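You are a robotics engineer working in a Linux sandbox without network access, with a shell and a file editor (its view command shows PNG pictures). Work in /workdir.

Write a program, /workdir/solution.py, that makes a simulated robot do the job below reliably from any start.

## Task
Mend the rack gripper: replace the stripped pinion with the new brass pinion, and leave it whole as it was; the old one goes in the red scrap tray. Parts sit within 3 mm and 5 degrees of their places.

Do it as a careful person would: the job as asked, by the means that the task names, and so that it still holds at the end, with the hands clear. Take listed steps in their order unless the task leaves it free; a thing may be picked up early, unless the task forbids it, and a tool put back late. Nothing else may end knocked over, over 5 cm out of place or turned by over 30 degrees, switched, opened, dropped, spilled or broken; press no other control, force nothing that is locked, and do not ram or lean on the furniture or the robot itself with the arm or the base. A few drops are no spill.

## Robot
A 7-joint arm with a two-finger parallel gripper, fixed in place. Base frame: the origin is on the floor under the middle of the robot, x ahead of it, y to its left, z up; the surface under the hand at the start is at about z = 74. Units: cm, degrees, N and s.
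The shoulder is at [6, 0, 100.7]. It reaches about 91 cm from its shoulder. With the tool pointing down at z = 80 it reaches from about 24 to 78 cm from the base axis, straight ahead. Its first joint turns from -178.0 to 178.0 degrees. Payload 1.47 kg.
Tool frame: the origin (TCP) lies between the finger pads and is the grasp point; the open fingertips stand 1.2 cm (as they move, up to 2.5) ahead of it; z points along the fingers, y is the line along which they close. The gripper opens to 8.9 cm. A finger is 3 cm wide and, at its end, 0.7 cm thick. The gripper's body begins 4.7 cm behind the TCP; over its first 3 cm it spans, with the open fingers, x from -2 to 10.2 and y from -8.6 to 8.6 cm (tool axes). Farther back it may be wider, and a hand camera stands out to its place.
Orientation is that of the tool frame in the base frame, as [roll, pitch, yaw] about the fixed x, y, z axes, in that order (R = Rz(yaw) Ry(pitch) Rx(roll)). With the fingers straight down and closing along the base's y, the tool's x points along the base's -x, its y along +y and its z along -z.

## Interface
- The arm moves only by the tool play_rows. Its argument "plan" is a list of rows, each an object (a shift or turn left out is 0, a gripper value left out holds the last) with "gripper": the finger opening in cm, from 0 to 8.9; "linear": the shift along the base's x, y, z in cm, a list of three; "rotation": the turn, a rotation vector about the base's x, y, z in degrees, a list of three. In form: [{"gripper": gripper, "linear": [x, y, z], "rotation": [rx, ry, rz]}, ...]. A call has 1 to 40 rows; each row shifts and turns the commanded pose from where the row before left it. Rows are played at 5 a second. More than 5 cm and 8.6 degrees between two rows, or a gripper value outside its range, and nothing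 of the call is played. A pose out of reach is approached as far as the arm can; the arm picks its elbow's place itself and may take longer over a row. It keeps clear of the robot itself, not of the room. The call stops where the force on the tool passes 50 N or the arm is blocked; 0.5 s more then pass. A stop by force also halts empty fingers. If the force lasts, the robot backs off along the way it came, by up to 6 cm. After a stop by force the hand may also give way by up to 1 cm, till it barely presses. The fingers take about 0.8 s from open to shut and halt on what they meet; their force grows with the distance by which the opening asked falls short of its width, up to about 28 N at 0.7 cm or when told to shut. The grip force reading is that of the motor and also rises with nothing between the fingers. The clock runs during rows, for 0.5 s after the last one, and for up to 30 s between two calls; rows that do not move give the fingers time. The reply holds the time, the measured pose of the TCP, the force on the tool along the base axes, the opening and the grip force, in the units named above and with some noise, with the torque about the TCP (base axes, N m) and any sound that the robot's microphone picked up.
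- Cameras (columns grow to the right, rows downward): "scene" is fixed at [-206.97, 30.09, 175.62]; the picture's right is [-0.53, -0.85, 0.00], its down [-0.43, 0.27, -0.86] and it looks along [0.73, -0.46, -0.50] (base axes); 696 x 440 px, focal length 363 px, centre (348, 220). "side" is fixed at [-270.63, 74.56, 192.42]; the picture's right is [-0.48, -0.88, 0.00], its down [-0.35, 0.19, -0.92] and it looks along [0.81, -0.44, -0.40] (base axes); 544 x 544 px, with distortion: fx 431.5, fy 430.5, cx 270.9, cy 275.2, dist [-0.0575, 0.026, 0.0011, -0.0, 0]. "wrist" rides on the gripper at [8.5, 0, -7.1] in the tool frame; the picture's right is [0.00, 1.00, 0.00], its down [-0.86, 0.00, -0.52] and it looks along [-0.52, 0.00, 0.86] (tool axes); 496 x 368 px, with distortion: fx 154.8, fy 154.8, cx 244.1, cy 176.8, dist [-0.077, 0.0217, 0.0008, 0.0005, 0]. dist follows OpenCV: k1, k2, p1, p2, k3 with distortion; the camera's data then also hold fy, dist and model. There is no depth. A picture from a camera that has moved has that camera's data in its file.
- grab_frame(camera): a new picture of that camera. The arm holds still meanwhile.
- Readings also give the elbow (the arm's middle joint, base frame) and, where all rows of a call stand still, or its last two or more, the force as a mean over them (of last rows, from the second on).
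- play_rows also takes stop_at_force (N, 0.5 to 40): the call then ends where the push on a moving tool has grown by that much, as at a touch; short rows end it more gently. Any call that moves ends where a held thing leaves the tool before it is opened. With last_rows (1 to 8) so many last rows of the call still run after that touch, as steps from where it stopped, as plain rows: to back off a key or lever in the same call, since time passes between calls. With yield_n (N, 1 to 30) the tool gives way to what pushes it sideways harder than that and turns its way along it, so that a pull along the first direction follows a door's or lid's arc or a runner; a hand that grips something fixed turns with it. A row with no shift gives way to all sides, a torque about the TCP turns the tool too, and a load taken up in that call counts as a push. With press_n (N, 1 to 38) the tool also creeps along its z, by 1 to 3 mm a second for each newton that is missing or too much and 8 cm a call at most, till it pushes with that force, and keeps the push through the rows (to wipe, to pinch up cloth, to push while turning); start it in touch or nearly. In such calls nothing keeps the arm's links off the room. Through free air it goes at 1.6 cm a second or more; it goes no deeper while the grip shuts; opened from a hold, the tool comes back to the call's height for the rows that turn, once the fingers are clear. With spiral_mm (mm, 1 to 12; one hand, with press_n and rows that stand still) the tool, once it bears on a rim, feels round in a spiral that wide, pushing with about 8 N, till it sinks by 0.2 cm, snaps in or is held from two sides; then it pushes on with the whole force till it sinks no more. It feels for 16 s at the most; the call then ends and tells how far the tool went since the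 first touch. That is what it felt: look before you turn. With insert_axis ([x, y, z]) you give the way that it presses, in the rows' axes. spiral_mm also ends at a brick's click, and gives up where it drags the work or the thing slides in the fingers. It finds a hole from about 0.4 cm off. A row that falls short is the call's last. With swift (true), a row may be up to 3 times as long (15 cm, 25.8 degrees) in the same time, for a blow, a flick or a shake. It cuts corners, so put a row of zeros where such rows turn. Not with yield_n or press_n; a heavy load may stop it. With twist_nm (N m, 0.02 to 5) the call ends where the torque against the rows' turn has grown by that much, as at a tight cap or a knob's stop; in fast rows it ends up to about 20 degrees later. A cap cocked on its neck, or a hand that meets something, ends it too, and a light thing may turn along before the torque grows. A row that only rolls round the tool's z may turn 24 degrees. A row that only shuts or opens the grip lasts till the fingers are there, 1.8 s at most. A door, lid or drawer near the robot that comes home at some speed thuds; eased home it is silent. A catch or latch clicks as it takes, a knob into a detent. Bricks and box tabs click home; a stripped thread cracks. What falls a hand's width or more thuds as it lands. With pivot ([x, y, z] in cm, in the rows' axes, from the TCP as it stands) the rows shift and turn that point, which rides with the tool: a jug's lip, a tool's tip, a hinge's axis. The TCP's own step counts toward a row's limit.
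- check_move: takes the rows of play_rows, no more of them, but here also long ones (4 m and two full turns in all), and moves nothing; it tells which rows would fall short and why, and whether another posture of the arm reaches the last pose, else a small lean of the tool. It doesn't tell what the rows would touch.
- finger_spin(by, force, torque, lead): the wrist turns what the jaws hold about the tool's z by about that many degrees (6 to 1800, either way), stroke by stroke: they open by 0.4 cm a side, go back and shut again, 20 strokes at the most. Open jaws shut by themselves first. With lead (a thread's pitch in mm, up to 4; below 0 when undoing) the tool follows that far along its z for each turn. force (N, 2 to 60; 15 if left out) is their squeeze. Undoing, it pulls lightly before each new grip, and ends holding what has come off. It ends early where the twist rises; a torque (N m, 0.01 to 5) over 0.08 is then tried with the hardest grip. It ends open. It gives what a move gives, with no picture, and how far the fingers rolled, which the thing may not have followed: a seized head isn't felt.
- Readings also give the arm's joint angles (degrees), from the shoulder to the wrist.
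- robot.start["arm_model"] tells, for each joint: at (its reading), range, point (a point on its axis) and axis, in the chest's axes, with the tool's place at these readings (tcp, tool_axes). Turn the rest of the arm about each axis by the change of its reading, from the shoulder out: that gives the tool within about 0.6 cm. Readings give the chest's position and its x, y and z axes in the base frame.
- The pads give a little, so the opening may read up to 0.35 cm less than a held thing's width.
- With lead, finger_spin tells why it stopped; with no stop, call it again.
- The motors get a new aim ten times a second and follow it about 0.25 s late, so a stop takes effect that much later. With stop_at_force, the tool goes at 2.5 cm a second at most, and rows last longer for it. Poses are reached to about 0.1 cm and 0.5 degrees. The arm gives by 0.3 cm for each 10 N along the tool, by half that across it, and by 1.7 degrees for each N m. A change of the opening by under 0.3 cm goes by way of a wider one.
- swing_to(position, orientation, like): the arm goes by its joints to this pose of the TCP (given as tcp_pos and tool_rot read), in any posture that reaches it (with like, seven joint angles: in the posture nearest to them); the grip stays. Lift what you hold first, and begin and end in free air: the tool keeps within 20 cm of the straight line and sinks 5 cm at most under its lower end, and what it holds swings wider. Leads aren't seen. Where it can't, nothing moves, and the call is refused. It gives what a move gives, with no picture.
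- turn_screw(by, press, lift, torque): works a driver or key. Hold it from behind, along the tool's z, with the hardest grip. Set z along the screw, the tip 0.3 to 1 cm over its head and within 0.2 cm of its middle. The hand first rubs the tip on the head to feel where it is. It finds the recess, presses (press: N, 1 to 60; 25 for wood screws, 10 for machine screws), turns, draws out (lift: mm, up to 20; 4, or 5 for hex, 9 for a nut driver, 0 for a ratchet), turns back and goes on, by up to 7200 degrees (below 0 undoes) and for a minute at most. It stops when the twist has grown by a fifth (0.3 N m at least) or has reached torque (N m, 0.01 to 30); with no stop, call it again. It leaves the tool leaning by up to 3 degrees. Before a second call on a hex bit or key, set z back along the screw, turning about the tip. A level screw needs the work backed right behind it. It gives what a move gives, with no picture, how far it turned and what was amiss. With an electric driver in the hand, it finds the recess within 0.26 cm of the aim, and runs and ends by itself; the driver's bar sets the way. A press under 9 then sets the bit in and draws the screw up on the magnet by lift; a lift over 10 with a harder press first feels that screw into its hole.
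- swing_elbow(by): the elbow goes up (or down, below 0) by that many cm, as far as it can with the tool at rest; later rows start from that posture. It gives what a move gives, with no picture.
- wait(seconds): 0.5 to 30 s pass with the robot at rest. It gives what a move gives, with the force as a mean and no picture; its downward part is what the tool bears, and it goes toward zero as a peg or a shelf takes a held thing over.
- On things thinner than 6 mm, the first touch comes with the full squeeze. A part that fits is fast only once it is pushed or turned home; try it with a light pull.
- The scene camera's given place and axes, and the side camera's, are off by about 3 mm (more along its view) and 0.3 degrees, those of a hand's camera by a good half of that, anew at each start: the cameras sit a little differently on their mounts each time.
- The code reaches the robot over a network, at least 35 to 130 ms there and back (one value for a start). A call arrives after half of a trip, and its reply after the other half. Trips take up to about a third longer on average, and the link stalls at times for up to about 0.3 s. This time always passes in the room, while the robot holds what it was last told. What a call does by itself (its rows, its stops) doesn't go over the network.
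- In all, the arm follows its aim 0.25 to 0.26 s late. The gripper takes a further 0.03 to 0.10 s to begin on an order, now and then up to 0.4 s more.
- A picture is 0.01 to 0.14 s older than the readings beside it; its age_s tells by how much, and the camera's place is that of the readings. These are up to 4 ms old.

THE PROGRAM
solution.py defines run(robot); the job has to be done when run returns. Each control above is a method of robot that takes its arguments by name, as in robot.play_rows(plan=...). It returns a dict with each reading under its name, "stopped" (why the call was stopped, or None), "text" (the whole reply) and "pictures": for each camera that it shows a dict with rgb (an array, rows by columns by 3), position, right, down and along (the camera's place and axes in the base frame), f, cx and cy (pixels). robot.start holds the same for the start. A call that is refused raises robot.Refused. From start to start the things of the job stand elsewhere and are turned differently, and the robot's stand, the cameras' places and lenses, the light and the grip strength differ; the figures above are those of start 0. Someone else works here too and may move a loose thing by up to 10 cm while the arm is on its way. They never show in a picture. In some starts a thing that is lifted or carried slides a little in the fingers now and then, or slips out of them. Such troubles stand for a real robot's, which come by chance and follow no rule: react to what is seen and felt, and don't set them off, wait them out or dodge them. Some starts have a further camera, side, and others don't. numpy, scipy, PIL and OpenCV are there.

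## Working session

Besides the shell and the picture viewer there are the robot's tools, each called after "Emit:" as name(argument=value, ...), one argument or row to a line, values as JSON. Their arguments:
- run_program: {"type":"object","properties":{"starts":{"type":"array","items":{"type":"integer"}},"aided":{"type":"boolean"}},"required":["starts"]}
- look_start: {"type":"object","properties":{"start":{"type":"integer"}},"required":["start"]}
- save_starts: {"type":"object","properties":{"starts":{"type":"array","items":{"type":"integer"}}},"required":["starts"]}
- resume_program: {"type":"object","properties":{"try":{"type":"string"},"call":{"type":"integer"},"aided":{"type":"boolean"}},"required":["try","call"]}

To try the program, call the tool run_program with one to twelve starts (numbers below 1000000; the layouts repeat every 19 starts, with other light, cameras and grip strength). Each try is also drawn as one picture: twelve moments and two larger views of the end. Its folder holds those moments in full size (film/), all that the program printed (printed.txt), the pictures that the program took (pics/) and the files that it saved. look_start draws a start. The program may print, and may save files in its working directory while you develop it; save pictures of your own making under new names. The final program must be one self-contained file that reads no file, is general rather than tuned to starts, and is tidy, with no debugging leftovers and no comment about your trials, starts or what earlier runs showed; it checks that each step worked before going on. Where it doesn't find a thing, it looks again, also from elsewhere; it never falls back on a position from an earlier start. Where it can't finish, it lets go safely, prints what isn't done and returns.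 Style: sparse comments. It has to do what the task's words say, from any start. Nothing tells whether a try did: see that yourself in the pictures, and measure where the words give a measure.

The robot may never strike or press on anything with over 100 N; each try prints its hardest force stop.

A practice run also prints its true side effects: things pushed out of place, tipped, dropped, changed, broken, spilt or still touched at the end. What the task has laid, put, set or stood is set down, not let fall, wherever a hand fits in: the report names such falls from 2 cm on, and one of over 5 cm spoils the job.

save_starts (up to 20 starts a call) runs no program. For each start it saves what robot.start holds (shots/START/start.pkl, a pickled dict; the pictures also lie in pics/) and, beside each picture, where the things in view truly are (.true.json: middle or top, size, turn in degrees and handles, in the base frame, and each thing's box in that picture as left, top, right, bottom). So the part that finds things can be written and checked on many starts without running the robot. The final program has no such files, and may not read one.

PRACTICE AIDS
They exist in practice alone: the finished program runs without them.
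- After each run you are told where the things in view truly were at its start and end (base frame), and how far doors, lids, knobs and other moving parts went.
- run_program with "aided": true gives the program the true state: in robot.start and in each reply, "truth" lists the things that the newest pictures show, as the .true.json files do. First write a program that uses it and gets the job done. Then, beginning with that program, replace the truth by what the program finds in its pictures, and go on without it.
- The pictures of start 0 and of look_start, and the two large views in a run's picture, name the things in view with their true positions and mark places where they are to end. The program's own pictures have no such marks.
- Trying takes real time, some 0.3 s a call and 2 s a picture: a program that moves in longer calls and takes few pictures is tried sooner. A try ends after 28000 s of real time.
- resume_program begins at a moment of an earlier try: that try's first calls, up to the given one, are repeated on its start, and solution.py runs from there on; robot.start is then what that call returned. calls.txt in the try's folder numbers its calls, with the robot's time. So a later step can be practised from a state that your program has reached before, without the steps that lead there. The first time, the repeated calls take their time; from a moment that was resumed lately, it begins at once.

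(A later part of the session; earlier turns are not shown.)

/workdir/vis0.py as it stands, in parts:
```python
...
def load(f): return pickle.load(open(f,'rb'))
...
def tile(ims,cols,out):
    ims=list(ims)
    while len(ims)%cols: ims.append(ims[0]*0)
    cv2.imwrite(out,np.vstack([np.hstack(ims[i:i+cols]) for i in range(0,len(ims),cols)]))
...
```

```bash
cd /workdir; ls; cat aided.py; cat vis0.py; ls runs; ls runs/011_start19
```

```text
aided.py
body.py
lib0.py
mont.py
pics
runs
shots
solution.py
start0
tmp
vis0.py
import numpy as np, cv2, pickle
from scipy.spatial.transform import Rotation as Rot
Z=np.array([0,0,1.])
def rmat(rpy): return Rot.from_euler('xyz', rpy, degrees=True).as_matrix()
def dirv(a): return np.array([np.cos(np.radians(a)),np.sin(np.radians(a)),0])
def azim(p): return np.degrees(np.arctan2(p[1],p[0]-6))
def at(p,z): return np.array([p[0],p[1],z])
def tool(head, tilt=0.0):
    return Rot.from_euler('ZY',[head,-tilt],degrees=True).as_matrix()@np.diag([-1.,1,-1])
class Arm:
    def __init__(s,robot):
        s.r=robot; s.last=robot.start; s.p=s.pos; s.R=s.rot; s.head=s.unwrap(0,s.p); s.tilt=0; s.n=1; s.k=0; s.T={}
        s.note(robot.start)
    pos=property(lambda s:np.array(s.last['tcp_pos'],float))
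    rot=property(lambda s:rmat(s.last['tool_rot']))
    def note(s,o):
        for t in o.get('truth') or []:
            if 'centre' in t: s.T[t['name']]=t
            elif t['name'] not in s.T: s.T[t['name']]=dict(t,centre=t['top'])
    def unwrap(s,h,p): az=azim(p); return az-(az-h)%360
    def move(s,p,head=None,tilt=0,grip=None,step=4.0,turn=8.0,free=True,tag='',**kw):
        p=np.array(p,float); head=s.head if head is None else s.unwrap(head,p)
        n=max(1,int(np.ceil(max(np.linalg.norm(p-s.p)/step,np.hypot(head-s.head,tilt-s.tilt)/turn))))
        rows=[]; R=s.R
        for k in range(1,n+1):
            Rk=tool(s.head+(head-s.head)*k/n,s.tilt+(tilt-s.tilt)*k/n)
            rows.append({'linear':((p-s.p)/n).tolist(),'rotation':Rot.from_matrix(Rk@R.T).as_rotvec(degrees=True).tolist()}); R=Rk
        if grip is not None: rows[0]['gripper']=grip
        for i in range(0,n,40):
            s.last=s.r.play_rows(plan=rows[i:i+40],**kw)
            if s.last['stopped']: break
        s.p,s.R,s.head,s.tilt=p,R,head,tilt
        if s.last['stopped'] or 'out of reach' in s.last['text']:
            s.p,s.R,s.n=s.pos,s.rot,1
            h=np.degrees(np.arctan2(s.R[1,1],s.R[0,1]))-90; s.head=s.unwrap(h,s.p)
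        elif free:
            s.n+=1; g=max(0.25,1/s.n); s.p=s.p+g*(s.pos-s.p)
            s.R=Rot.from_rotvec(g*Rot.from_matrix(s.rot@s.R.T).as_rotvec()).as_matrix()@s.R
        s.show(tag,p); return s.last
    def show(s,tag,p=None):
        l=s.last
        print(tag,'t',l['time_s'],'aim',None if p is None else np.round(p,2),'at',l['tcp_pos'],l['tool_rot'],'F',l['contact_force'],'w',l['gripper_width'],l['finger_force'],'J',l['joint angles'],(l['stopped'] or '')[:90],l.get('heard',''),'REACH' if 'out of reach' in l['text'] else '')
    def grip(s,w):
        s.last=s.r.play_rows(plan=[{'gripper':w}]); s.show('grip')
    def snap(s,name,part=None):
        o=s.r.grab_frame(camera='wrist'); s.note(o)
        pic=dict(o['pictures']['wrist']); pic.update(tcp=s.pos,rot=s.rot,truth=o.get('truth'),w=s.last['gripper_width'])
        pickle.dump(pic,open(f'{s.k:02d}_{name}.pkl','wb')); s.k+=1
        if part and part in s.T:
            t=s.T[part]; print('  HELD',name,part,np.round(s.rot.T@(t['centre']-s.pos),2),'yaw',round((t['yaw']-s.head+180)%360-180),'tilt',t['tilt'],'w',s.last['gripper_width'])
    def c(s,name): return np.array(s.T[name]['centre'],float)

BOXES=[(-4.55,4.55,-2.65,2.65,80),(5.4,7.0,-1,1,83.5),(-7.0,-5.4,-1,1,83.5),(-7,7,-1.9,1.9,79.5)]
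def hand(w):
    P=[(x,sy*y,z) for x in(-1.5,0,1.5) for sy in(-1,1) for y,z in((w/2+.7,2.5),(w/2+1.1,.4),(w/2+1.6,-2.2),(w/2+3,-3.3),(w/2+4.5,-4.2),(w/2+4.8,-5.5))]
    P+=[(x,y,-4.5) for x in(-2,0,2) for y in np.linspace(-5.5,5.5,9)]+[(x,y,-4.7) for x in np.linspace(2,10.2,8) for y in(-3,-1.5,0,1.5,3)]
    return np.array(P)
def clear(p,h,w,c,yaw,others):
    P=p+hand(w)@tool(h).T; d=P-c; U=d@dirv(yaw); V=d@dirv(yaw+90); best=9
    for a,b,e,f,t in BOXES:
        best=min(best,np.sqrt(np.maximum(0,np.maximum(a-U,U-b))**2+np.maximum(0,np.maximum(e-V,V-f))**2+np.maximum(0,P[:,2]-t)**2).min())
    for t in others:
        d=P-t['centre']; U=np.abs(d@dirv(t['yaw']))-t['size'][0]/2; V=d@dirv(t['yaw']+90)
        if t['name']=='gripper leaflet': best=min(best,np.sqrt(np.maximum(0,U)**2+np.maximum(0,(P[:,2]-74)*0.59-(V+9.65)*0.81)**2).min())
        else: best=min(best,np.sqrt(np.maximum(0,U)**2+np.maximum(0,np.abs(V)-t['size'][1]/2)**2+np.maximum(0,P[:,2]-76.8)**2).min())
    return best
def run(robot):
    a=Arm(robot); az=azim(a.p)
    for d in (0,-30):
        a.move(at(np.array([6,0,0])+42*dirv(az+d),107),az+d-25); a.snap('survey')
    c=a.c('gear cover'); yaw=a.T['gear cover']['yaw']; u=dirv(yaw); v=dirv(yaw+90)
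    a.move(at(c-8*v+14*u,100),yaw+55); a.snap('map')
    a.move(at(c-8*v-12*u,100),yaw+55); a.snap('map')
    a.move(at(c-4*v+2*u,100),yaw-20); a.snap('map')
    for h,t,z,b in((55,0,87,3),(0,-20,88,4),(-55,0,87,2),(0,0,86.5,3)):
        a.move(at(c+b*dirv(yaw+h),z),yaw+h,t); a.snap('house')
    others=lambda *n:[a.T[k] for k in n if k in a.T]
    print({k:(t['centre'],t.get('yaw')) for k,t in a.T.items()})
    B=a.c('brass pinion'); T=a.c('red scrap tray')
    cands=[at(c+i*u+j*v,76.4) for i in range(-14,25,2) for j in range(-16,-7,2)]
    S=max(cands,key=lambda p:min(2,clear(p,yaw,6.6,c,yaw,others('red scrap tray')))+min(9,np.linalg.norm((p-B)[:2]))/3+min(12,np.linalg.norm((p-T)[:2]))/3-0.03*np.linalg.norm(p-c))
    a.move(at(c,85),yaw,grip=6.6); a.snap('cpre'); a.move(at(c,81.9),step=0.5,stop_at_force=6); a.grip(0); a.snap('cgrip','gear cover'); P0=a.pos
    a.move(at(P0,83),step=0.25); a.move(at(P0,86.5),step=1.5); a.snap('clift','gear cover')
    a.move(at(S,86.5),step=2.5); a.snap('ccarry','gear cover'); a.move(at(S,77.8),step=2); a.snap('clow','gear cover')
    a.move(at(S,75.6),step=0.15,stop_at_force=4,free=False); a.grip(6.6); a.snap('cset','gear cover'); a.move(at(S,87)); a.snap('cleft')
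    a.move(at(c+3*u,86.5),yaw,grip=2.7); a.snap('open'); a.move(at(P0,84)); a.move(at(P0,82.15),step=0.4,stop_at_force=6); a.grip(0); a.snap('ogrip','stripped pinion')
    a.move(at(P0,84),step=0.4); a.move(at(P0,88),step=1.5); a.snap('olift','stripped pinion')
    a.move(at(T,88),step=2.5); a.snap('ocarry','stripped pinion'); T=a.c('red scrap tray'); a.move(at(T,88)); a.move(at(T,79.2),step=2); a.snap('olow','stripped pinion')
    a.move(at(T,77.2),step=0.15,stop_at_force=4,free=False); a.grip(3); a.move(at(T,87),grip=3.0); a.snap('oleft')
    for i in range(2):
        B=a.c('brass pinion'); ph=a.T['brass pinion']['yaw']
        hs=[ph+30*k for k in range(12) if 15<(azim(B)-ph-30*k)%360<345]
        sc=[min(2.5,clear(at(B,77.5),h,3,c,yaw,others('red scrap tray','gripper leaflet')))-0.003*abs((azim(B)-h)%360-110) for h in hs]
        H=hs[int(np.argmax(sc))]; print('heading',H,max(sc))
        a.move(at(B+(5 if i==0 else 0)*dirv(H),87),H); a.snap('bview')
    a.move(at(B,80),step=1,stop_at_force=6); a.snap('bnear'); a.move(at(B,77.5),step=0.5,stop_at_force=6); a.grip(0); a.snap('bgrip','brass pinion')
    a.move(at(B,88),step=1.5); a.snap('blift','brass pinion'); a.move(at(P0,88),yaw,step=2.5,turn=6); a.snap('bcarry','brass pinion')
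    a.move(at(P0,84.5),step=1); a.snap('bover','brass pinion')
    a.move(at(P0,81.9),step=0.1,stop_at_force=10,free=False,tag='INS')
    if a.pos[2]>83: a.last=robot.play_rows(plan=[{}]*5,press_n=8,spiral_mm=4); a.p,a.R,a.n=a.pos,a.rot,1; a.show('spiral')
    a.snap('bin','brass pinion'); a.grip(2.7); a.move(at(P0+3*u*0,86.5)); a.move(at(P0+3*u,86.5),grip=6.6); a.snap('bleft')
    for i in range(2):
        S=a.c('gear cover'); H=a.T['gear cover']['yaw']; a.move(at(S+(4 if i==0 else 0)*dirv(H),87),H); a.snap('cview')
    a.move(at(S,80),step=1,stop_at_force=6); a.snap('cnear'); a.move(at(S,76.4),step=0.5,stop_at_force=6); a.grip(0); a.snap('cgrip2','gear cover')
    a.move(at(S,87),step=1.5); a.snap('clift2','gear cover'); a.move(at(P0,87),yaw,step=2.5); a.move(at(P0,83.3),step=1); a.snap('cover2','gear cover')
    a.move(at(P0,81.6),step=0.1,stop_at_force=20,free=False,tag='COV'); a.snap('cin','gear cover'); a.grip(6.6); a.move(at(P0,90)); a.snap('end')
import numpy as np, cv2, pickle
def load(f): return pickle.load(open(f,'rb'))
def project(pic,P):
    d=np.asarray(P,float)-pic['position']
    z=d@pic['along']; x=d@pic['right']/z; y=d@pic['down']/z
    k1,k2,p1,p2,k3=pic.get('dist',np.zeros(5))
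    r2=x*x+y*y; s=1+k1*r2+k2*r2**2+k3*r2**3
    xd=x*s+2*p1*x*y+p2*(r2+2*x*x); yd=y*s+p1*(r2+2*y*y)+2*p2*x*y
    return np.stack([pic['f']*xd+pic['cx'],pic.get('fy',pic['f'])*yd+pic['cy']],-1)
def rect(pic,c,yaw,z,hw,hh,res=0.02,grid=True):
    u=np.array([np.cos(np.radians(yaw)),np.sin(np.radians(yaw)),0]); v=np.array([-u[1],u[0],0])
    a=np.arange(-hw,hw+1e-6,res); b=np.arange(hh,-hh-1e-6,-res)
    A,B=np.meshgrid(a,b)
    P=np.array([c[0],c[1],z])+A[...,None]*u+B[...,None]*v
    q=project(pic,P).astype(np.float32)
    im=cv2.remap(pic['rgb'][:,:,::-1],q[...,0],q[...,1],cv2.INTER_CUBIC)
    if grid:
        for i in range(-int(hw),int(hw)+1):
            for j in range(-int(hh),int(hh)+1):
                cv2.circle(im,(int(round((i+hw)/res)),int(round((hh-j)/res))),2 if (i or j) else 4,(0,255,0),-1)
    return im
def tile(ims,cols,out):
    ims=list(ims)
    while len(ims)%cols: ims.append(ims[0]*0)
    cv2.imwrite(out,np.vstack([np.hstack(ims[i:i+cols]) for i in range(0,len(ims),cols)]))
from scipy.spatial.transform import Rotation as Rot
def axes(p): return np.stack([p['right'],p['down'],p['along']],1)
def toolpose(pic,start):
    d=load(f'shots/{start%19}/start.pkl'); R0=Rot.from_euler('xyz',d['tool_rot'],degrees=True).as_matrix(); w=d['pictures']['wrist']
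    t=R0.T@(w['position']-d['tcp_pos']); M=R0.T@axes(w)
    R=axes(pic)@M.T
    return pic['position']-R@t,R
002_start1
003_start5
004_start5
005_start5
006_start5
007_start5
008_start5
009_start5
010_start5
011_start19
011_start20
011_start21
011_start22
011_start23
011_start24
011_start25
011_start26
011_start27
011_start28
00_survey.pkl
01_survey.pkl
02_map.pkl
03_map.pkl
04_map.pkl
05_house.pkl
06_house.pkl
07_house.pkl
08_house.pkl
09_cpre.pkl
10_cgrip.pkl
11_clift.pkl
12_ccarry.pkl
13_clow.pkl
14_cset.pkl
15_cleft.pkl
16_open.pkl
17_ogrip.pkl
18_olift.pkl
19_ocarry.pkl
20_olow.pkl
21_oleft.pkl
22_bview.pkl
23_bview.pkl
24_bnear.pkl
25_bgrip.pkl
26_blift.pkl
27_bcarry.pkl
28_bover.pkl
29_bin.pkl
30_bleft.pkl
31_cview.pkl
32_cview.pkl
33_cnear.pkl
34_cgrip2.pkl
35_clift2.pkl
36_cover2.pkl
37_cin.pkl
38_end.pkl
calls.txt
film
film.png
pics
printed.txt
solution.py
```

```bash
cd /workdir; for s in 19 20 21 22 23 24 25 26 28; do echo "== $s"; grep HELD runs/011_start$s/printed.txt; done; cat mont.py; ls runs/011_start19/pics | head -50
```

```text
== 19
  HELD cgrip gear cover [0.   0.   1.73] yaw 0 tilt 0 w 5.29
  HELD clift gear cover [-0.04 -0.05  1.71] yaw 0 tilt 0 w 5.29
  HELD ccarry gear cover [ 0.03 -0.    1.67] yaw 0 tilt 0 w 5.29
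  HELD clow gear cover [-0.02  0.04  1.73] yaw 0 tilt 1 w 5.29
  HELD cset gear cover [0.06 0.03 1.73] yaw 0 tilt 0 w 6.6
  HELD ogrip stripped pinion [0.14 0.01 2.68] yaw 0 tilt 0 w 1.48
  HELD olift stripped pinion [0.2  0.04 2.68] yaw 0 tilt 0 w 1.48
  HELD ocarry stripped pinion [ 0.25 -0.04  2.7 ] yaw 0 tilt 1 w 1.48
  HELD olow stripped pinion [0.24 0.06 2.66] yaw 0 tilt 0 w 1.48
  HELD bgrip brass pinion [-0.01 -0.    2.35] yaw 120 tilt 0 w 1.49
  HELD blift brass pinion [-0.02  0.02  2.35] yaw 120 tilt 0 w 1.49
  HELD bcarry brass pinion [-0.09 -0.    2.37] yaw 120 tilt 0 w 1.49
  HELD bover brass pinion [-0.06  0.    2.39] yaw 120 tilt 0 w 1.49
  HELD bin brass pinion [-0.01 -0.02  2.35] yaw 120 tilt 0 w 1.49
  HELD cgrip2 gear cover [-0.14 -0.05  1.62] yaw 0 tilt 0 w 5.33
  HELD clift2 gear cover [-0.11  0.05  1.66] yaw 0 tilt 0 w 5.33
  HELD cover2 gear cover [-0.13 -0.03  1.66] yaw 0 tilt 0 w 5.33
  HELD cin gear cover [-0.08 -0.05  1.64] yaw 0 tilt 0 w 5.33
== 20
  HELD cgrip gear cover [0.11 0.02 1.57] yaw 0 tilt 0 w 5.29
  HELD clift gear cover [0.14 0.05 1.51] yaw 0 tilt 0 w 5.29
  HELD ccarry gear cover [0.12 0.02 1.6 ] yaw 0 tilt 0 w 5.29
  HELD clow gear cover [ 0.12 -0.04  1.59] yaw 0 tilt 0 w 5.29
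  HELD cset gear cover [ 0.14 -0.03  1.58] yaw 0 tilt 0 w 6.59
  HELD ogrip stripped pinion [-0.02 -0.    2.51] yaw 0 tilt 0 w 1.5
  HELD olift stripped pinion [-0.05 -0.01  2.5 ] yaw 0 tilt 0 w 1.5
  HELD ocarry stripped pinion [-0.02 -0.05  2.59] yaw 0 tilt 0 w 1.5
  HELD olow stripped pinion [-0.09 -0.04  2.54] yaw 21 tilt 0 w 1.5
  HELD bgrip brass pinion [ 0.24 -0.    2.39] yaw 30 tilt 0 w 1.51
  HELD blift brass pinion [0.2  0.03 2.37] yaw 30 tilt 0 w 1.51
  HELD bcarry brass pinion [0.16 0.   2.44] yaw 30 tilt 0 w 1.51
  HELD bover brass pinion [0.17 0.03 2.39] yaw 30 tilt 0 w 1.51
  HELD bin brass pinion [0.16 0.03 2.35] yaw 30 tilt 0 w 1.51
  HELD cgrip2 gear cover [-0.07  0.03  1.71] yaw 0 tilt 0 w 5.3
  HELD clift2 gear cover [ 0.03  0.22 12.33] yaw 0 tilt 0 w 0.0
  HELD cover2 gear cover [  0.37 -13.56   8.63] yaw 0 tilt 0 w 0.0
  HELD cin gear cover [  0.15 -13.75   8.15] yaw 0 tilt 0 w 0.0
== 21
  HELD cgrip gear cover [-0.06  0.03  1.64] yaw 0 tilt 0 w 5.28
  HELD clift gear cover [-0.05  0.02  1.57] yaw 0 tilt 0 w 5.28
  HELD ccarry gear cover [-0.04  0.05  1.62] yaw 0 tilt 0 w 5.28
  HELD clow gear cover [-0.06 -0.02  1.57] yaw 0 tilt 0 w 5.28
  HELD cset gear cover [-0.07  0.04  1.62] yaw 0 tilt 0 w 6.62
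  HELD ogrip stripped pinion [-0.03 -0.02  2.58] yaw 0 tilt 0 w 1.49
  HELD olift stripped pinion [-0.07 -0.04  2.56] yaw 0 tilt 0 w 1.49
  HELD ocarry stripped pinion [-0.14  0.01  2.58] yaw 0 tilt 1 w 1.49
  HELD olow stripped pinion [-0.1  -0.01  2.56] yaw 0 tilt 1 w 1.49
  HELD bgrip brass pinion [-0.01 -0.04  2.45] yaw 150 tilt 0 w 1.49
  HELD blift brass pinion [-0.01 -0.07  2.47] yaw 150 tilt 0 w 1.49
  HELD bcarry brass pinion [-0.03  0.01  2.39] yaw 150 tilt 0 w 1.49
  HELD bover brass pinion [ 0.07 -0.    2.39] yaw 150 tilt 0 w 1.49
  HELD bin brass pinion [-0.02  0.03  2.44] yaw 150 tilt 0 w 1.49
  HELD cgrip2 gear cover [ 0.01 -0.05  1.55] yaw 0 tilt 0 w 5.31
  HELD clift2 gear cover [-0.05 -0.    1.56] yaw 0 tilt 0 w 5.31
  HELD cover2 gear cover [ 0.05 -0.02  1.53] yaw 0 tilt 0 w 5.31
  HELD cin gear cover [0.01 0.03 1.53] yaw 0 tilt 0 w 5.31
== 22
  HELD cgrip gear cover [-0.15 -0.01  1.59] yaw 0 tilt 0 w 5.27
  HELD clift gear cover [-0.11 -0.01  1.59] yaw 0 tilt 0 w 5.27
  HELD ccarry gear cover [-0.07  0.05  1.63] yaw 0 tilt 0 w 5.27
  HELD clow gear cover [-0.07 -0.01  1.62] yaw 0 tilt 0 w 5.27
  HELD cset gear cover [-0.09  0.04  1.62] yaw 0 tilt 0 w 6.6
  HELD ogrip stripped pinion [ 0.02 -0.    2.59] yaw 0 tilt 0 w 1.49
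  HELD olift stripped pinion [0.03 0.05 2.58] yaw 0 tilt 0 w 1.49
  HELD ocarry stripped pinion [ 0.03 -0.01  2.6 ] yaw 17 tilt 0 w 1.46
  HELD olow stripped pinion [-0.03  0.02  2.55] yaw 17 tilt 0 w 1.46
  HELD bgrip brass pinion [-0.1   0.01  2.42] yaw -120 tilt 0 w 1.46
  HELD blift brass pinion [-0.06 -0.04  2.42] yaw -120 tilt 0 w 1.46
  HELD bcarry brass pinion [-0.07 -0.01  2.44] yaw -120 tilt 0 w 1.46
  HELD bover brass pinion [-0.07 -0.02  2.41] yaw -120 tilt 0 w 1.46
  HELD bin brass pinion [-0.09 -0.02  2.4 ] yaw -120 tilt 0 w 1.46
  HELD cgrip2 gear cover [ 0.04 -0.    1.61] yaw 0 tilt 0 w 5.31
  HELD clift2 gear cover [0.1  0.02 1.65] yaw 0 tilt 0 w 5.31
  HELD cover2 gear cover [ 0.08 -0.03  1.95] yaw 0 tilt 1 w 5.31
  HELD cin gear cover [0.11 0.01 1.89] yaw 0 tilt 1 w 5.31
== 23
  HELD cgrip gear cover [-0.    0.04  1.59] yaw 0 tilt 0 w 5.25
  HELD clift gear cover [ 0.02 -0.08  1.62] yaw 0 tilt 0 w 5.25
  HELD ccarry gear cover [0.02 0.04 1.6 ] yaw 0 tilt 0 w 5.25
  HELD clow gear cover [-0.07 -0.01  1.64] yaw 0 tilt 0 w 5.25
  HELD cset gear cover [-0.02  0.04  1.62] yaw 0 tilt 0 w 6.59
  HELD ogrip stripped pinion [ 0.09 -0.06  2.41] yaw 0 tilt 0 w 1.47
  HELD olift stripped pinion [ 0.12 -0.01  2.42] yaw 0 tilt 0 w 1.47
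  HELD ocarry stripped pinion [ 0.13 -0.03  2.46] yaw 0 tilt 0 w 1.47
  HELD olow stripped pinion [ 0.11 -0.    2.43] yaw 0 tilt 0 w 1.47
  HELD bgrip brass pinion [0.12 0.02 2.42] yaw -60 tilt 0 w 1.47
  HELD blift brass pinion [ 0.11 -0.01  2.39] yaw -60 tilt 0 w 1.47
  HELD bcarry brass pinion [ 0.08 -0.02  2.44] yaw -60 tilt 0 w 1.47
  HELD bover brass pinion [0.15 0.02 2.37] yaw -60 tilt 0 w 1.47
  HELD bin brass pinion [0.14 0.04 2.44] yaw -60 tilt 1 w 1.47
  HELD cgrip2 gear cover [-2.33 -5.4   2.73] yaw -1 tilt 0 w 0.0
  HELD clift2 gear cover [-2.19 -5.27 12.12] yaw -1 tilt 0 w 0.0
  HELD cover2 gear cover [  5.71 -17.31   8.32] yaw -1 tilt 0 w 0.0
  HELD cin gear cover [  5.76 -17.33   8.19] yaw -1 tilt 0 w 0.0
== 24
  HELD cgrip gear cover [-0.03 -0.01  1.61] yaw 0 tilt 0 w 5.29
  HELD clift gear cover [-0.04 -0.02  1.54] yaw 0 tilt 0 w 5.29
  HELD ccarry gear cover [-0.05 -0.05  1.64] yaw 0 tilt 0 w 5.29
  HELD clow gear cover [-0.02  0.    1.55] yaw 0 tilt 0 w 5.29
  HELD cset gear cover [-0.13  0.06  1.62] yaw 0 tilt 0 w 6.6
  HELD ogrip stripped pinion [ 0.01 -0.04  2.57] yaw 0 tilt 0 w 1.5
  HELD olift stripped pinion [ 0.01 -0.02  2.61] yaw 0 tilt 0 w 1.5
  HELD ocarry stripped pinion [ 0.01 -0.    2.58] yaw 0 tilt 0 w 1.5
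  HELD olow stripped pinion [-0.06  0.01  2.61] yaw 0 tilt 0 w 1.5
  HELD bgrip brass pinion [0.05 0.02 2.58] yaw 30 tilt 0 w 1.51
  HELD blift brass pinion [ 0.02 -0.01  2.52] yaw 30 tilt 0 w 1.51
  HELD bcarry brass pinion [ 0.04 -0.05  2.61] yaw 30 tilt 0 w 1.51
  HELD bover brass pinion [0.   0.04 2.54] yaw 30 tilt 0 w 1.51
  HELD bin brass pinion [ 0.04 -0.03  2.56] yaw 30 tilt 0 w 1.51
  HELD cgrip2 gear cover [0.17 0.02 1.66] yaw 0 tilt 0 w 5.32
  HELD clift2 gear cover [ 0.19 -0.    1.67] yaw 0 tilt 0 w 5.32
  HELD cover2 gear cover [ 0.15 -0.06  1.62] yaw 0 tilt 1 w 5.32
  HELD cin gear cover [ 0.08 -0.02  1.64] yaw 0 tilt 0 w 5.32
== 25
  HELD cgrip gear cover [0.01 0.01 1.74] yaw 0 tilt 0 w 5.29
  HELD clift gear cover [-0.01  0.05  1.7 ] yaw 0 tilt 0 w 5.29
  HELD ccarry gear cover [-0.06 -0.07  1.73] yaw 0 tilt 0 w 5.29
  HELD clow gear cover [-0.06  0.    1.76] yaw 0 tilt 0 w 5.29
  HELD cset gear cover [ 0.04 -0.02  1.73] yaw 0 tilt 0 w 6.6
  HELD ogrip stripped pinion [-0.06 -0.03  2.53] yaw 0 tilt 0 w 1.5
  HELD olift stripped pinion [-0.05 -0.02  2.47] yaw 0 tilt 0 w 1.5
  HELD ocarry stripped pinion [-0.05  0.01  2.51] yaw 0 tilt 0 w 1.5
  HELD olow stripped pinion [-0.06 -0.05  2.52] yaw 0 tilt 0 w 1.5
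  HELD bgrip brass pinion [5.35 4.28 2.5 ] yaw -94 tilt 0 w 0.04
  HELD blift brass pinion [ 5.39  4.22 12.96] yaw -94 tilt 0 w 0.04
  HELD bcarry brass pinion [-13.07  -8.94  13.07] yaw 55 tilt 0 w 0.04
  HELD bover brass pinion [-12.98  -8.89   9.49] yaw 55 tilt 0 w 0.04
  HELD bin brass pinion [-13.08  -8.94   7.77] yaw 55 tilt 0 w 0.04
  HELD cgrip2 gear cover [-0.    0.04  1.59] yaw 0 tilt 0 w 5.29
  HELD clift2 gear cover [ 0.02 -0.02  1.53] yaw 0 tilt 0 w 5.29
  HELD cover2 gear cover [-0.   0.   1.6] yaw 0 tilt 1 w 5.29
  HELD cin gear cover [ 0.02 -0.06  1.61] yaw 0 tilt 0 w 5.29
== 26
  HELD cgrip gear cover [-0.04  0.04  1.58] yaw 0 tilt 0 w 5.33
  HELD clift gear cover [-0.06  0.05  1.51] yaw 0 tilt 0 w 5.33
  HELD ccarry gear cover [-0.07  0.01  1.61] yaw 0 tilt 0 w 5.33
  HELD clow gear cover [-0.03 -0.04  1.57] yaw -1 tilt 0 w 5.33
  HELD cset gear cover [-0.03  0.03  1.56] yaw 0 tilt 0 w 6.6
  HELD ogrip stripped pinion [-0.28  0.01  2.63] yaw 0 tilt 0 w 1.47
  HELD olift stripped pinion [-0.16 -0.03  2.61] yaw 0 tilt 0 w 1.47
  HELD ocarry stripped pinion [-0.12 -0.02  2.61] yaw 0 tilt 0 w 1.47
  HELD olow stripped pinion [-0.16  0.01  2.55] yaw 0 tilt 0 w 1.47
  HELD bgrip brass pinion [-0.01  0.02  2.59] yaw -60 tilt 0 w 1.49
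  HELD blift brass pinion [0.   0.02 2.58] yaw -60 tilt 0 w 1.49
  HELD bcarry brass pinion [0.04 0.   2.56] yaw -60 tilt 0 w 1.49
  HELD bover brass pinion [-0.04  0.02  2.55] yaw -60 tilt 0 w 1.49
  HELD bin brass pinion [-0.03  0.01  2.56] yaw -60 tilt 0 w 1.49
  HELD cgrip2 gear cover [-0.07  0.02  1.6 ] yaw 0 tilt 0 w 5.29
  HELD clift2 gear cover [0.01 0.02 1.58] yaw 0 tilt 0 w 5.29
  HELD cover2 gear cover [-0.01  0.01  1.59] yaw 0 tilt 0 w 5.29
  HELD cin gear cover [-0.02  0.05  1.61] yaw 0 tilt 0 w 5.29
== 28
  HELD cgrip gear cover [ 0.02 -0.02  1.63] yaw 0 tilt 0 w 5.26
  HELD clift gear cover [0.05 0.01 1.68] yaw 0 tilt 0 w 5.26
  HELD ccarry gear cover [-0.05 -0.01  1.63] yaw 0 tilt 0 w 5.26
  HELD clow gear cover [-0.03 -0.1   1.75] yaw 0 tilt 0 w 5.26
  HELD cset gear cover [-0.05  0.02  1.62] yaw 0 tilt 0 w 6.61
  HELD ogrip stripped pinion [-0.03  0.03  2.57] yaw 0 tilt 0 w 1.49
  HELD olift stripped pinion [ 0.02 -0.05  2.58] yaw 0 tilt 0 w 1.49
  HELD ocarry stripped pinion [ 0.08 -0.04  2.53] yaw 0 tilt 0 w 1.49
  HELD olow stripped pinion [-0.02  0.    2.58] yaw 0 tilt 0 w 1.49
  HELD bgrip brass pinion [0.02 0.02 2.48] yaw 120 tilt 0 w 1.46
  HELD blift brass pinion [-0.02  0.    2.47] yaw 120 tilt 0 w 1.46
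  HELD bcarry brass pinion [ 0.07 -0.04  2.48] yaw 119 tilt 0 w 1.46
  HELD bover brass pinion [0.01 0.06 2.48] yaw 119 tilt 0 w 1.46
  HELD bin brass pinion [ 0.04 -0.    2.46] yaw 119 tilt 1 w 1.46
  HELD cgrip2 gear cover [ 0.1  -0.    1.62] yaw 0 tilt 0 w 5.28
  HELD clift2 gear cover [ 0.08 -0.01  1.67] yaw 0 tilt 0 w 5.28
  HELD cover2 gear cover [ 0.13 -0.01  1.61] yaw 0 tilt 0 w 5.28
  HELD cin gear cover [0.05 0.03 1.6 ] yaw 0 tilt 0 w 5.28
import sys,pickle,cv2,numpy as np
def mont(files,out,scale=2,cols=2,crop=None):
    ims=[]
    for f in files:
        im=pickle.load(open(f,'rb'))['rgb'][:,:,::-1] if f.endswith('pkl') else cv2.imread(f)
        if crop: im=im[crop[1]:crop[3],crop[0]:crop[2]]
        im=cv2.resize(im,None,fx=scale,fy=scale,interpolation=cv2.INTER_CUBIC)
        cv2.putText(im,f.split('/')[-1],(5,20),0,0.6,(0,255,0),2)
        ims.append(im)
    while len(ims)%cols: ims.append(ims[0]*0)
    cv2.imwrite(out,np.vstack([np.hstack(ims[i:i+cols]) for i in range(0,len(ims),cols)]))
if __name__=='__main__':
    crop=None if sys.argv[4]=='-' else [int(x) for x in sys.argv[4].split(',')]
    mont(sys.argv[5:],sys.argv[1],float(sys.argv[2]),int(sys.argv[3]),crop)
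000_scene.json
000_scene.png
000_side.json
000_side.png
000_wrist.json
000_wrist.png
002_wrist.json
002_wrist.png
004_wrist.json
004_wrist.png
007_wrist.json
007_wrist.png
009_wrist.json
009_wrist.png
011_wrist.json
011_wrist.png
014_wrist.json
014_wrist.png
016_wrist.json
016_wrist.png
018_wrist.json
018_wrist.png
021_wrist.json
021_wrist.png
023_wrist.json
023_wrist.png
027_wrist.json
027_wrist.png
030_wrist.json
030_wrist.png
033_wrist.json
033_wrist.png
035_wrist.json
035_wrist.png
039_wrist.json
039_wrist.png
041_wrist.json
041_wrist.png
044_wrist.json
044_wrist.png
048_wrist.json
048_wrist.png
052_wrist.json
052_wrist.png
054_wrist.json
054_wrist.png
058_wrist.json
058_wrist.png
063_wrist.json
063_wrist.png
```

```bash
cd /workdir; python3 - <<'E'
from vis0 import *
ims=[]
for n in ['00_survey','01_survey','02_map','03_map','04_map','05_house','06_house','07_house','08_house','09_cpre','10_cgrip','11_clift']:
    ims.append(load(f'runs/011_start19/{n}.pkl')['rgb'][:,:,::-1].copy())
tile(ims,3,'tmp/a.png')
d=load('runs/011_start19/02_map.pkl'); print(d.keys()); print(d['truth'])
E
```

```text
dict_keys(['position', 'right', 'down', 'along', 'f', 'cx', 'cy', 'fy', 'dist', 'model', 'age_s', 'rgb', 'tcp', 'rot', 'truth', 'w'])
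[{'name': 'brass pinion', 'centre': [31.4, 53.2, 75.0], 'size': [2.8, 2.8, 2.0], 'yaw': 78.0, 'tilt': 0, 'foot_top_z': [74.0, 76.0]}, {'name': 'gear cover', 'centre': [37.3, 45.8, 80.3], 'size': [4.4, 5.3, 1.6], 'yaw': -45.0, 'tilt': 0, 'foot_top_z': [79.5, 81.1]}, {'name': 'red scrap tray', 'top': [21.1, 56.4, 74.4], 'size': [11.0, 8.0], 'yaw': -45.0}, {'name': 'black gripper jaw', 'centre': [41.5, 42.6, 80.4], 'moves': 'slides', 'axis': [-0.71, 0.71, 0.0], 'now': 0.0, 'shut_open': [0.0, 2.0]}, {'name': 'grey gripper jaw', 'centre': [33.2, 49.0, 80.4], 'moves': 'slides', 'axis': [0.71, -0.71, 0.0], 'now': 0.0, 'shut_open': [0.0, 2.0]}, {'name': 'gripper leaflet', 'centre': [50.3, 59.2, 87.3], 'size': [42.0, 19.3, 26.5], 'yaw': -45.0, 'tilt': 0, 'foot_top_z': [74.0, 100.5]}, {'name': 'red scrap tray', 'centre': [21.1, 56.4, 75.4], 'size': [12.0, 9.0, 2.8], 'yaw': -45.0, 'tilt': 0, 'foot_top_z': [74.0, 76.8]}, {'name': 'red lead', 'centre': [62.7, 4.7, 74.3], 'corners': [[56.7, 1.1, 74.2], [59.0, -1.4, 74.2], [70.4, 8.8, 74.6], [66.7, 12.4, 74.6]], 'top_z': 74.6}]
```

View /workdir/tmp/a.png

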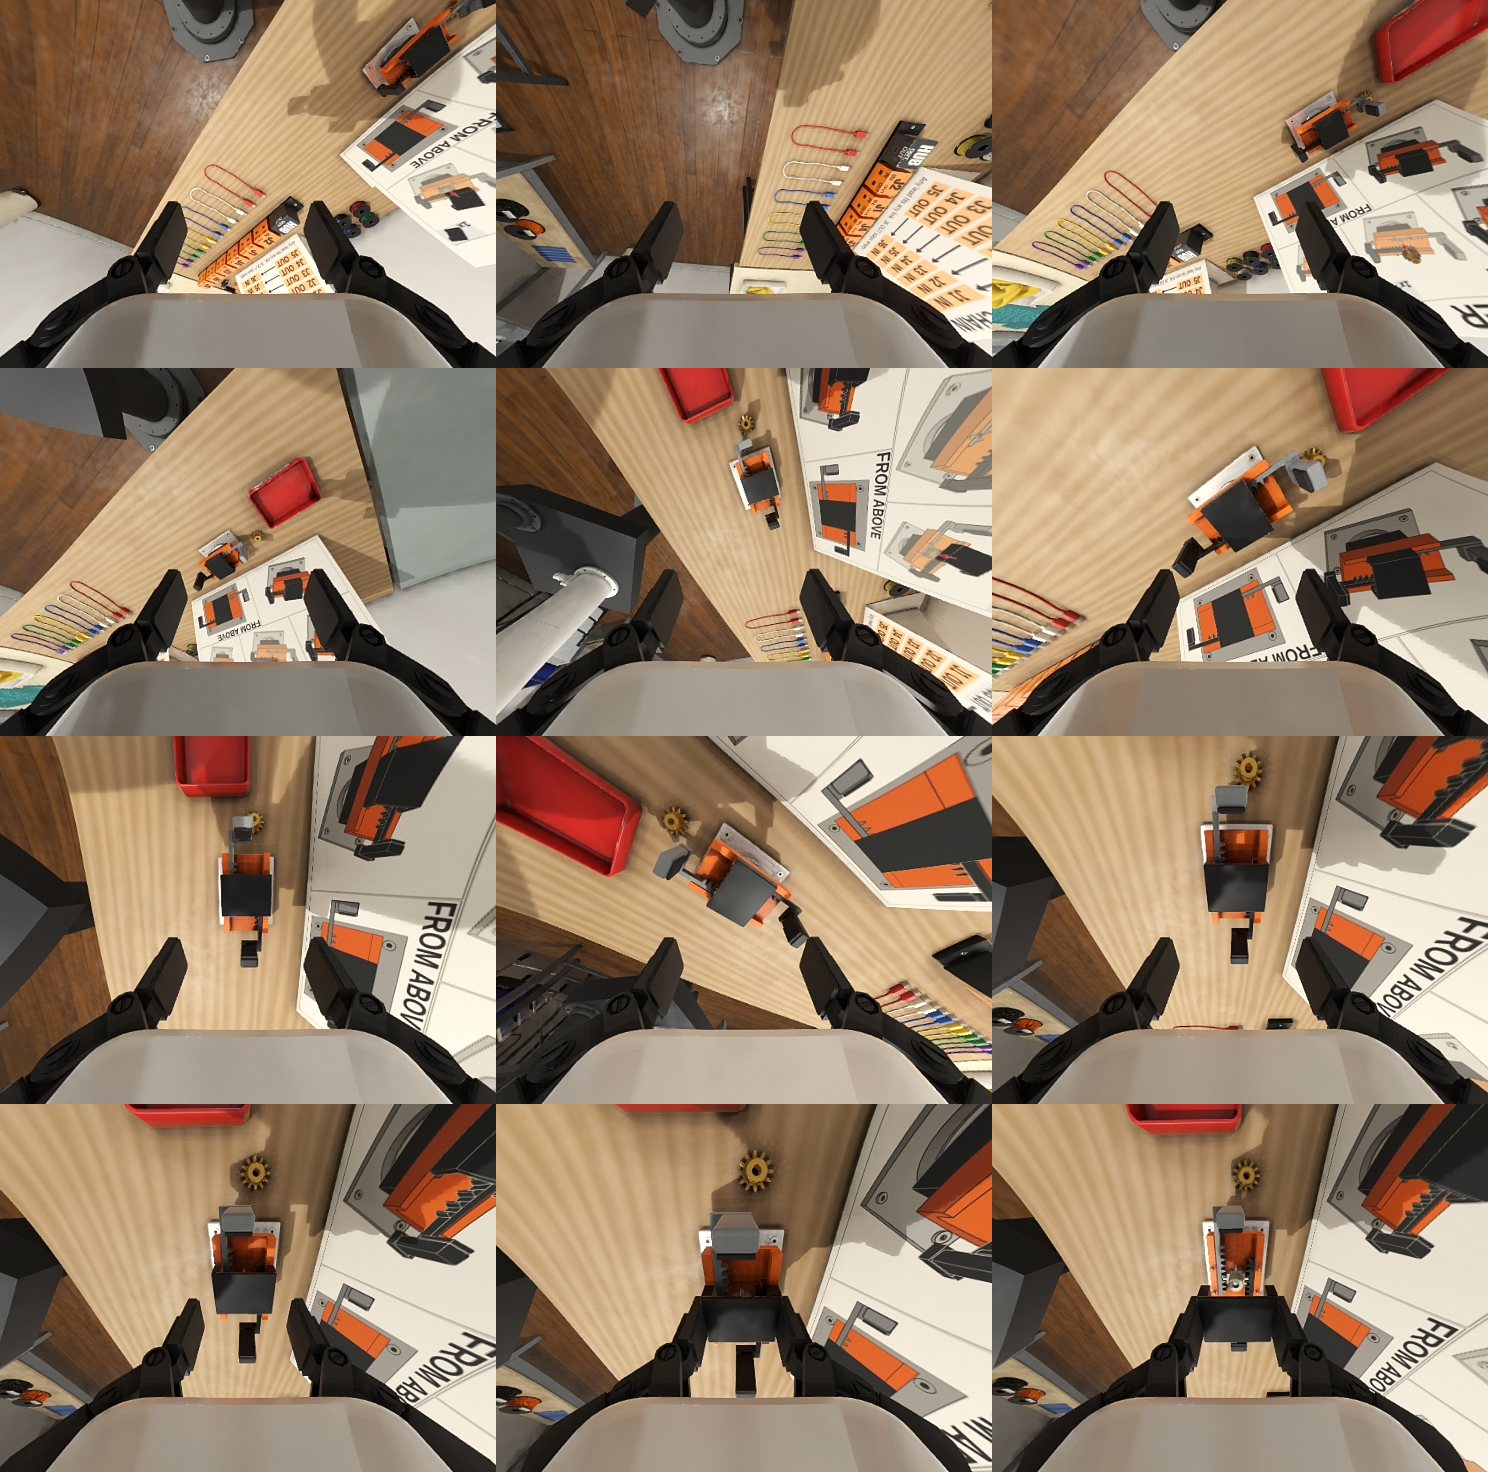

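```bash
cd /workdir; python3 - <<'E'
from vis0 import *
import glob
ims=[]
for n in ['13_clow','15_cleft','16_open','17_ogrip','20_olow','22_bview','23_bview','24_bnear','25_bgrip','28_bover','29_bin','30_bleft']:
    ims.append(load(f'runs/011_start22/{n}.pkl')['rgb'][:,:,::-1].copy())
tile(ims,3,'tmp/a.png')
E
```

```text
(no output)
```

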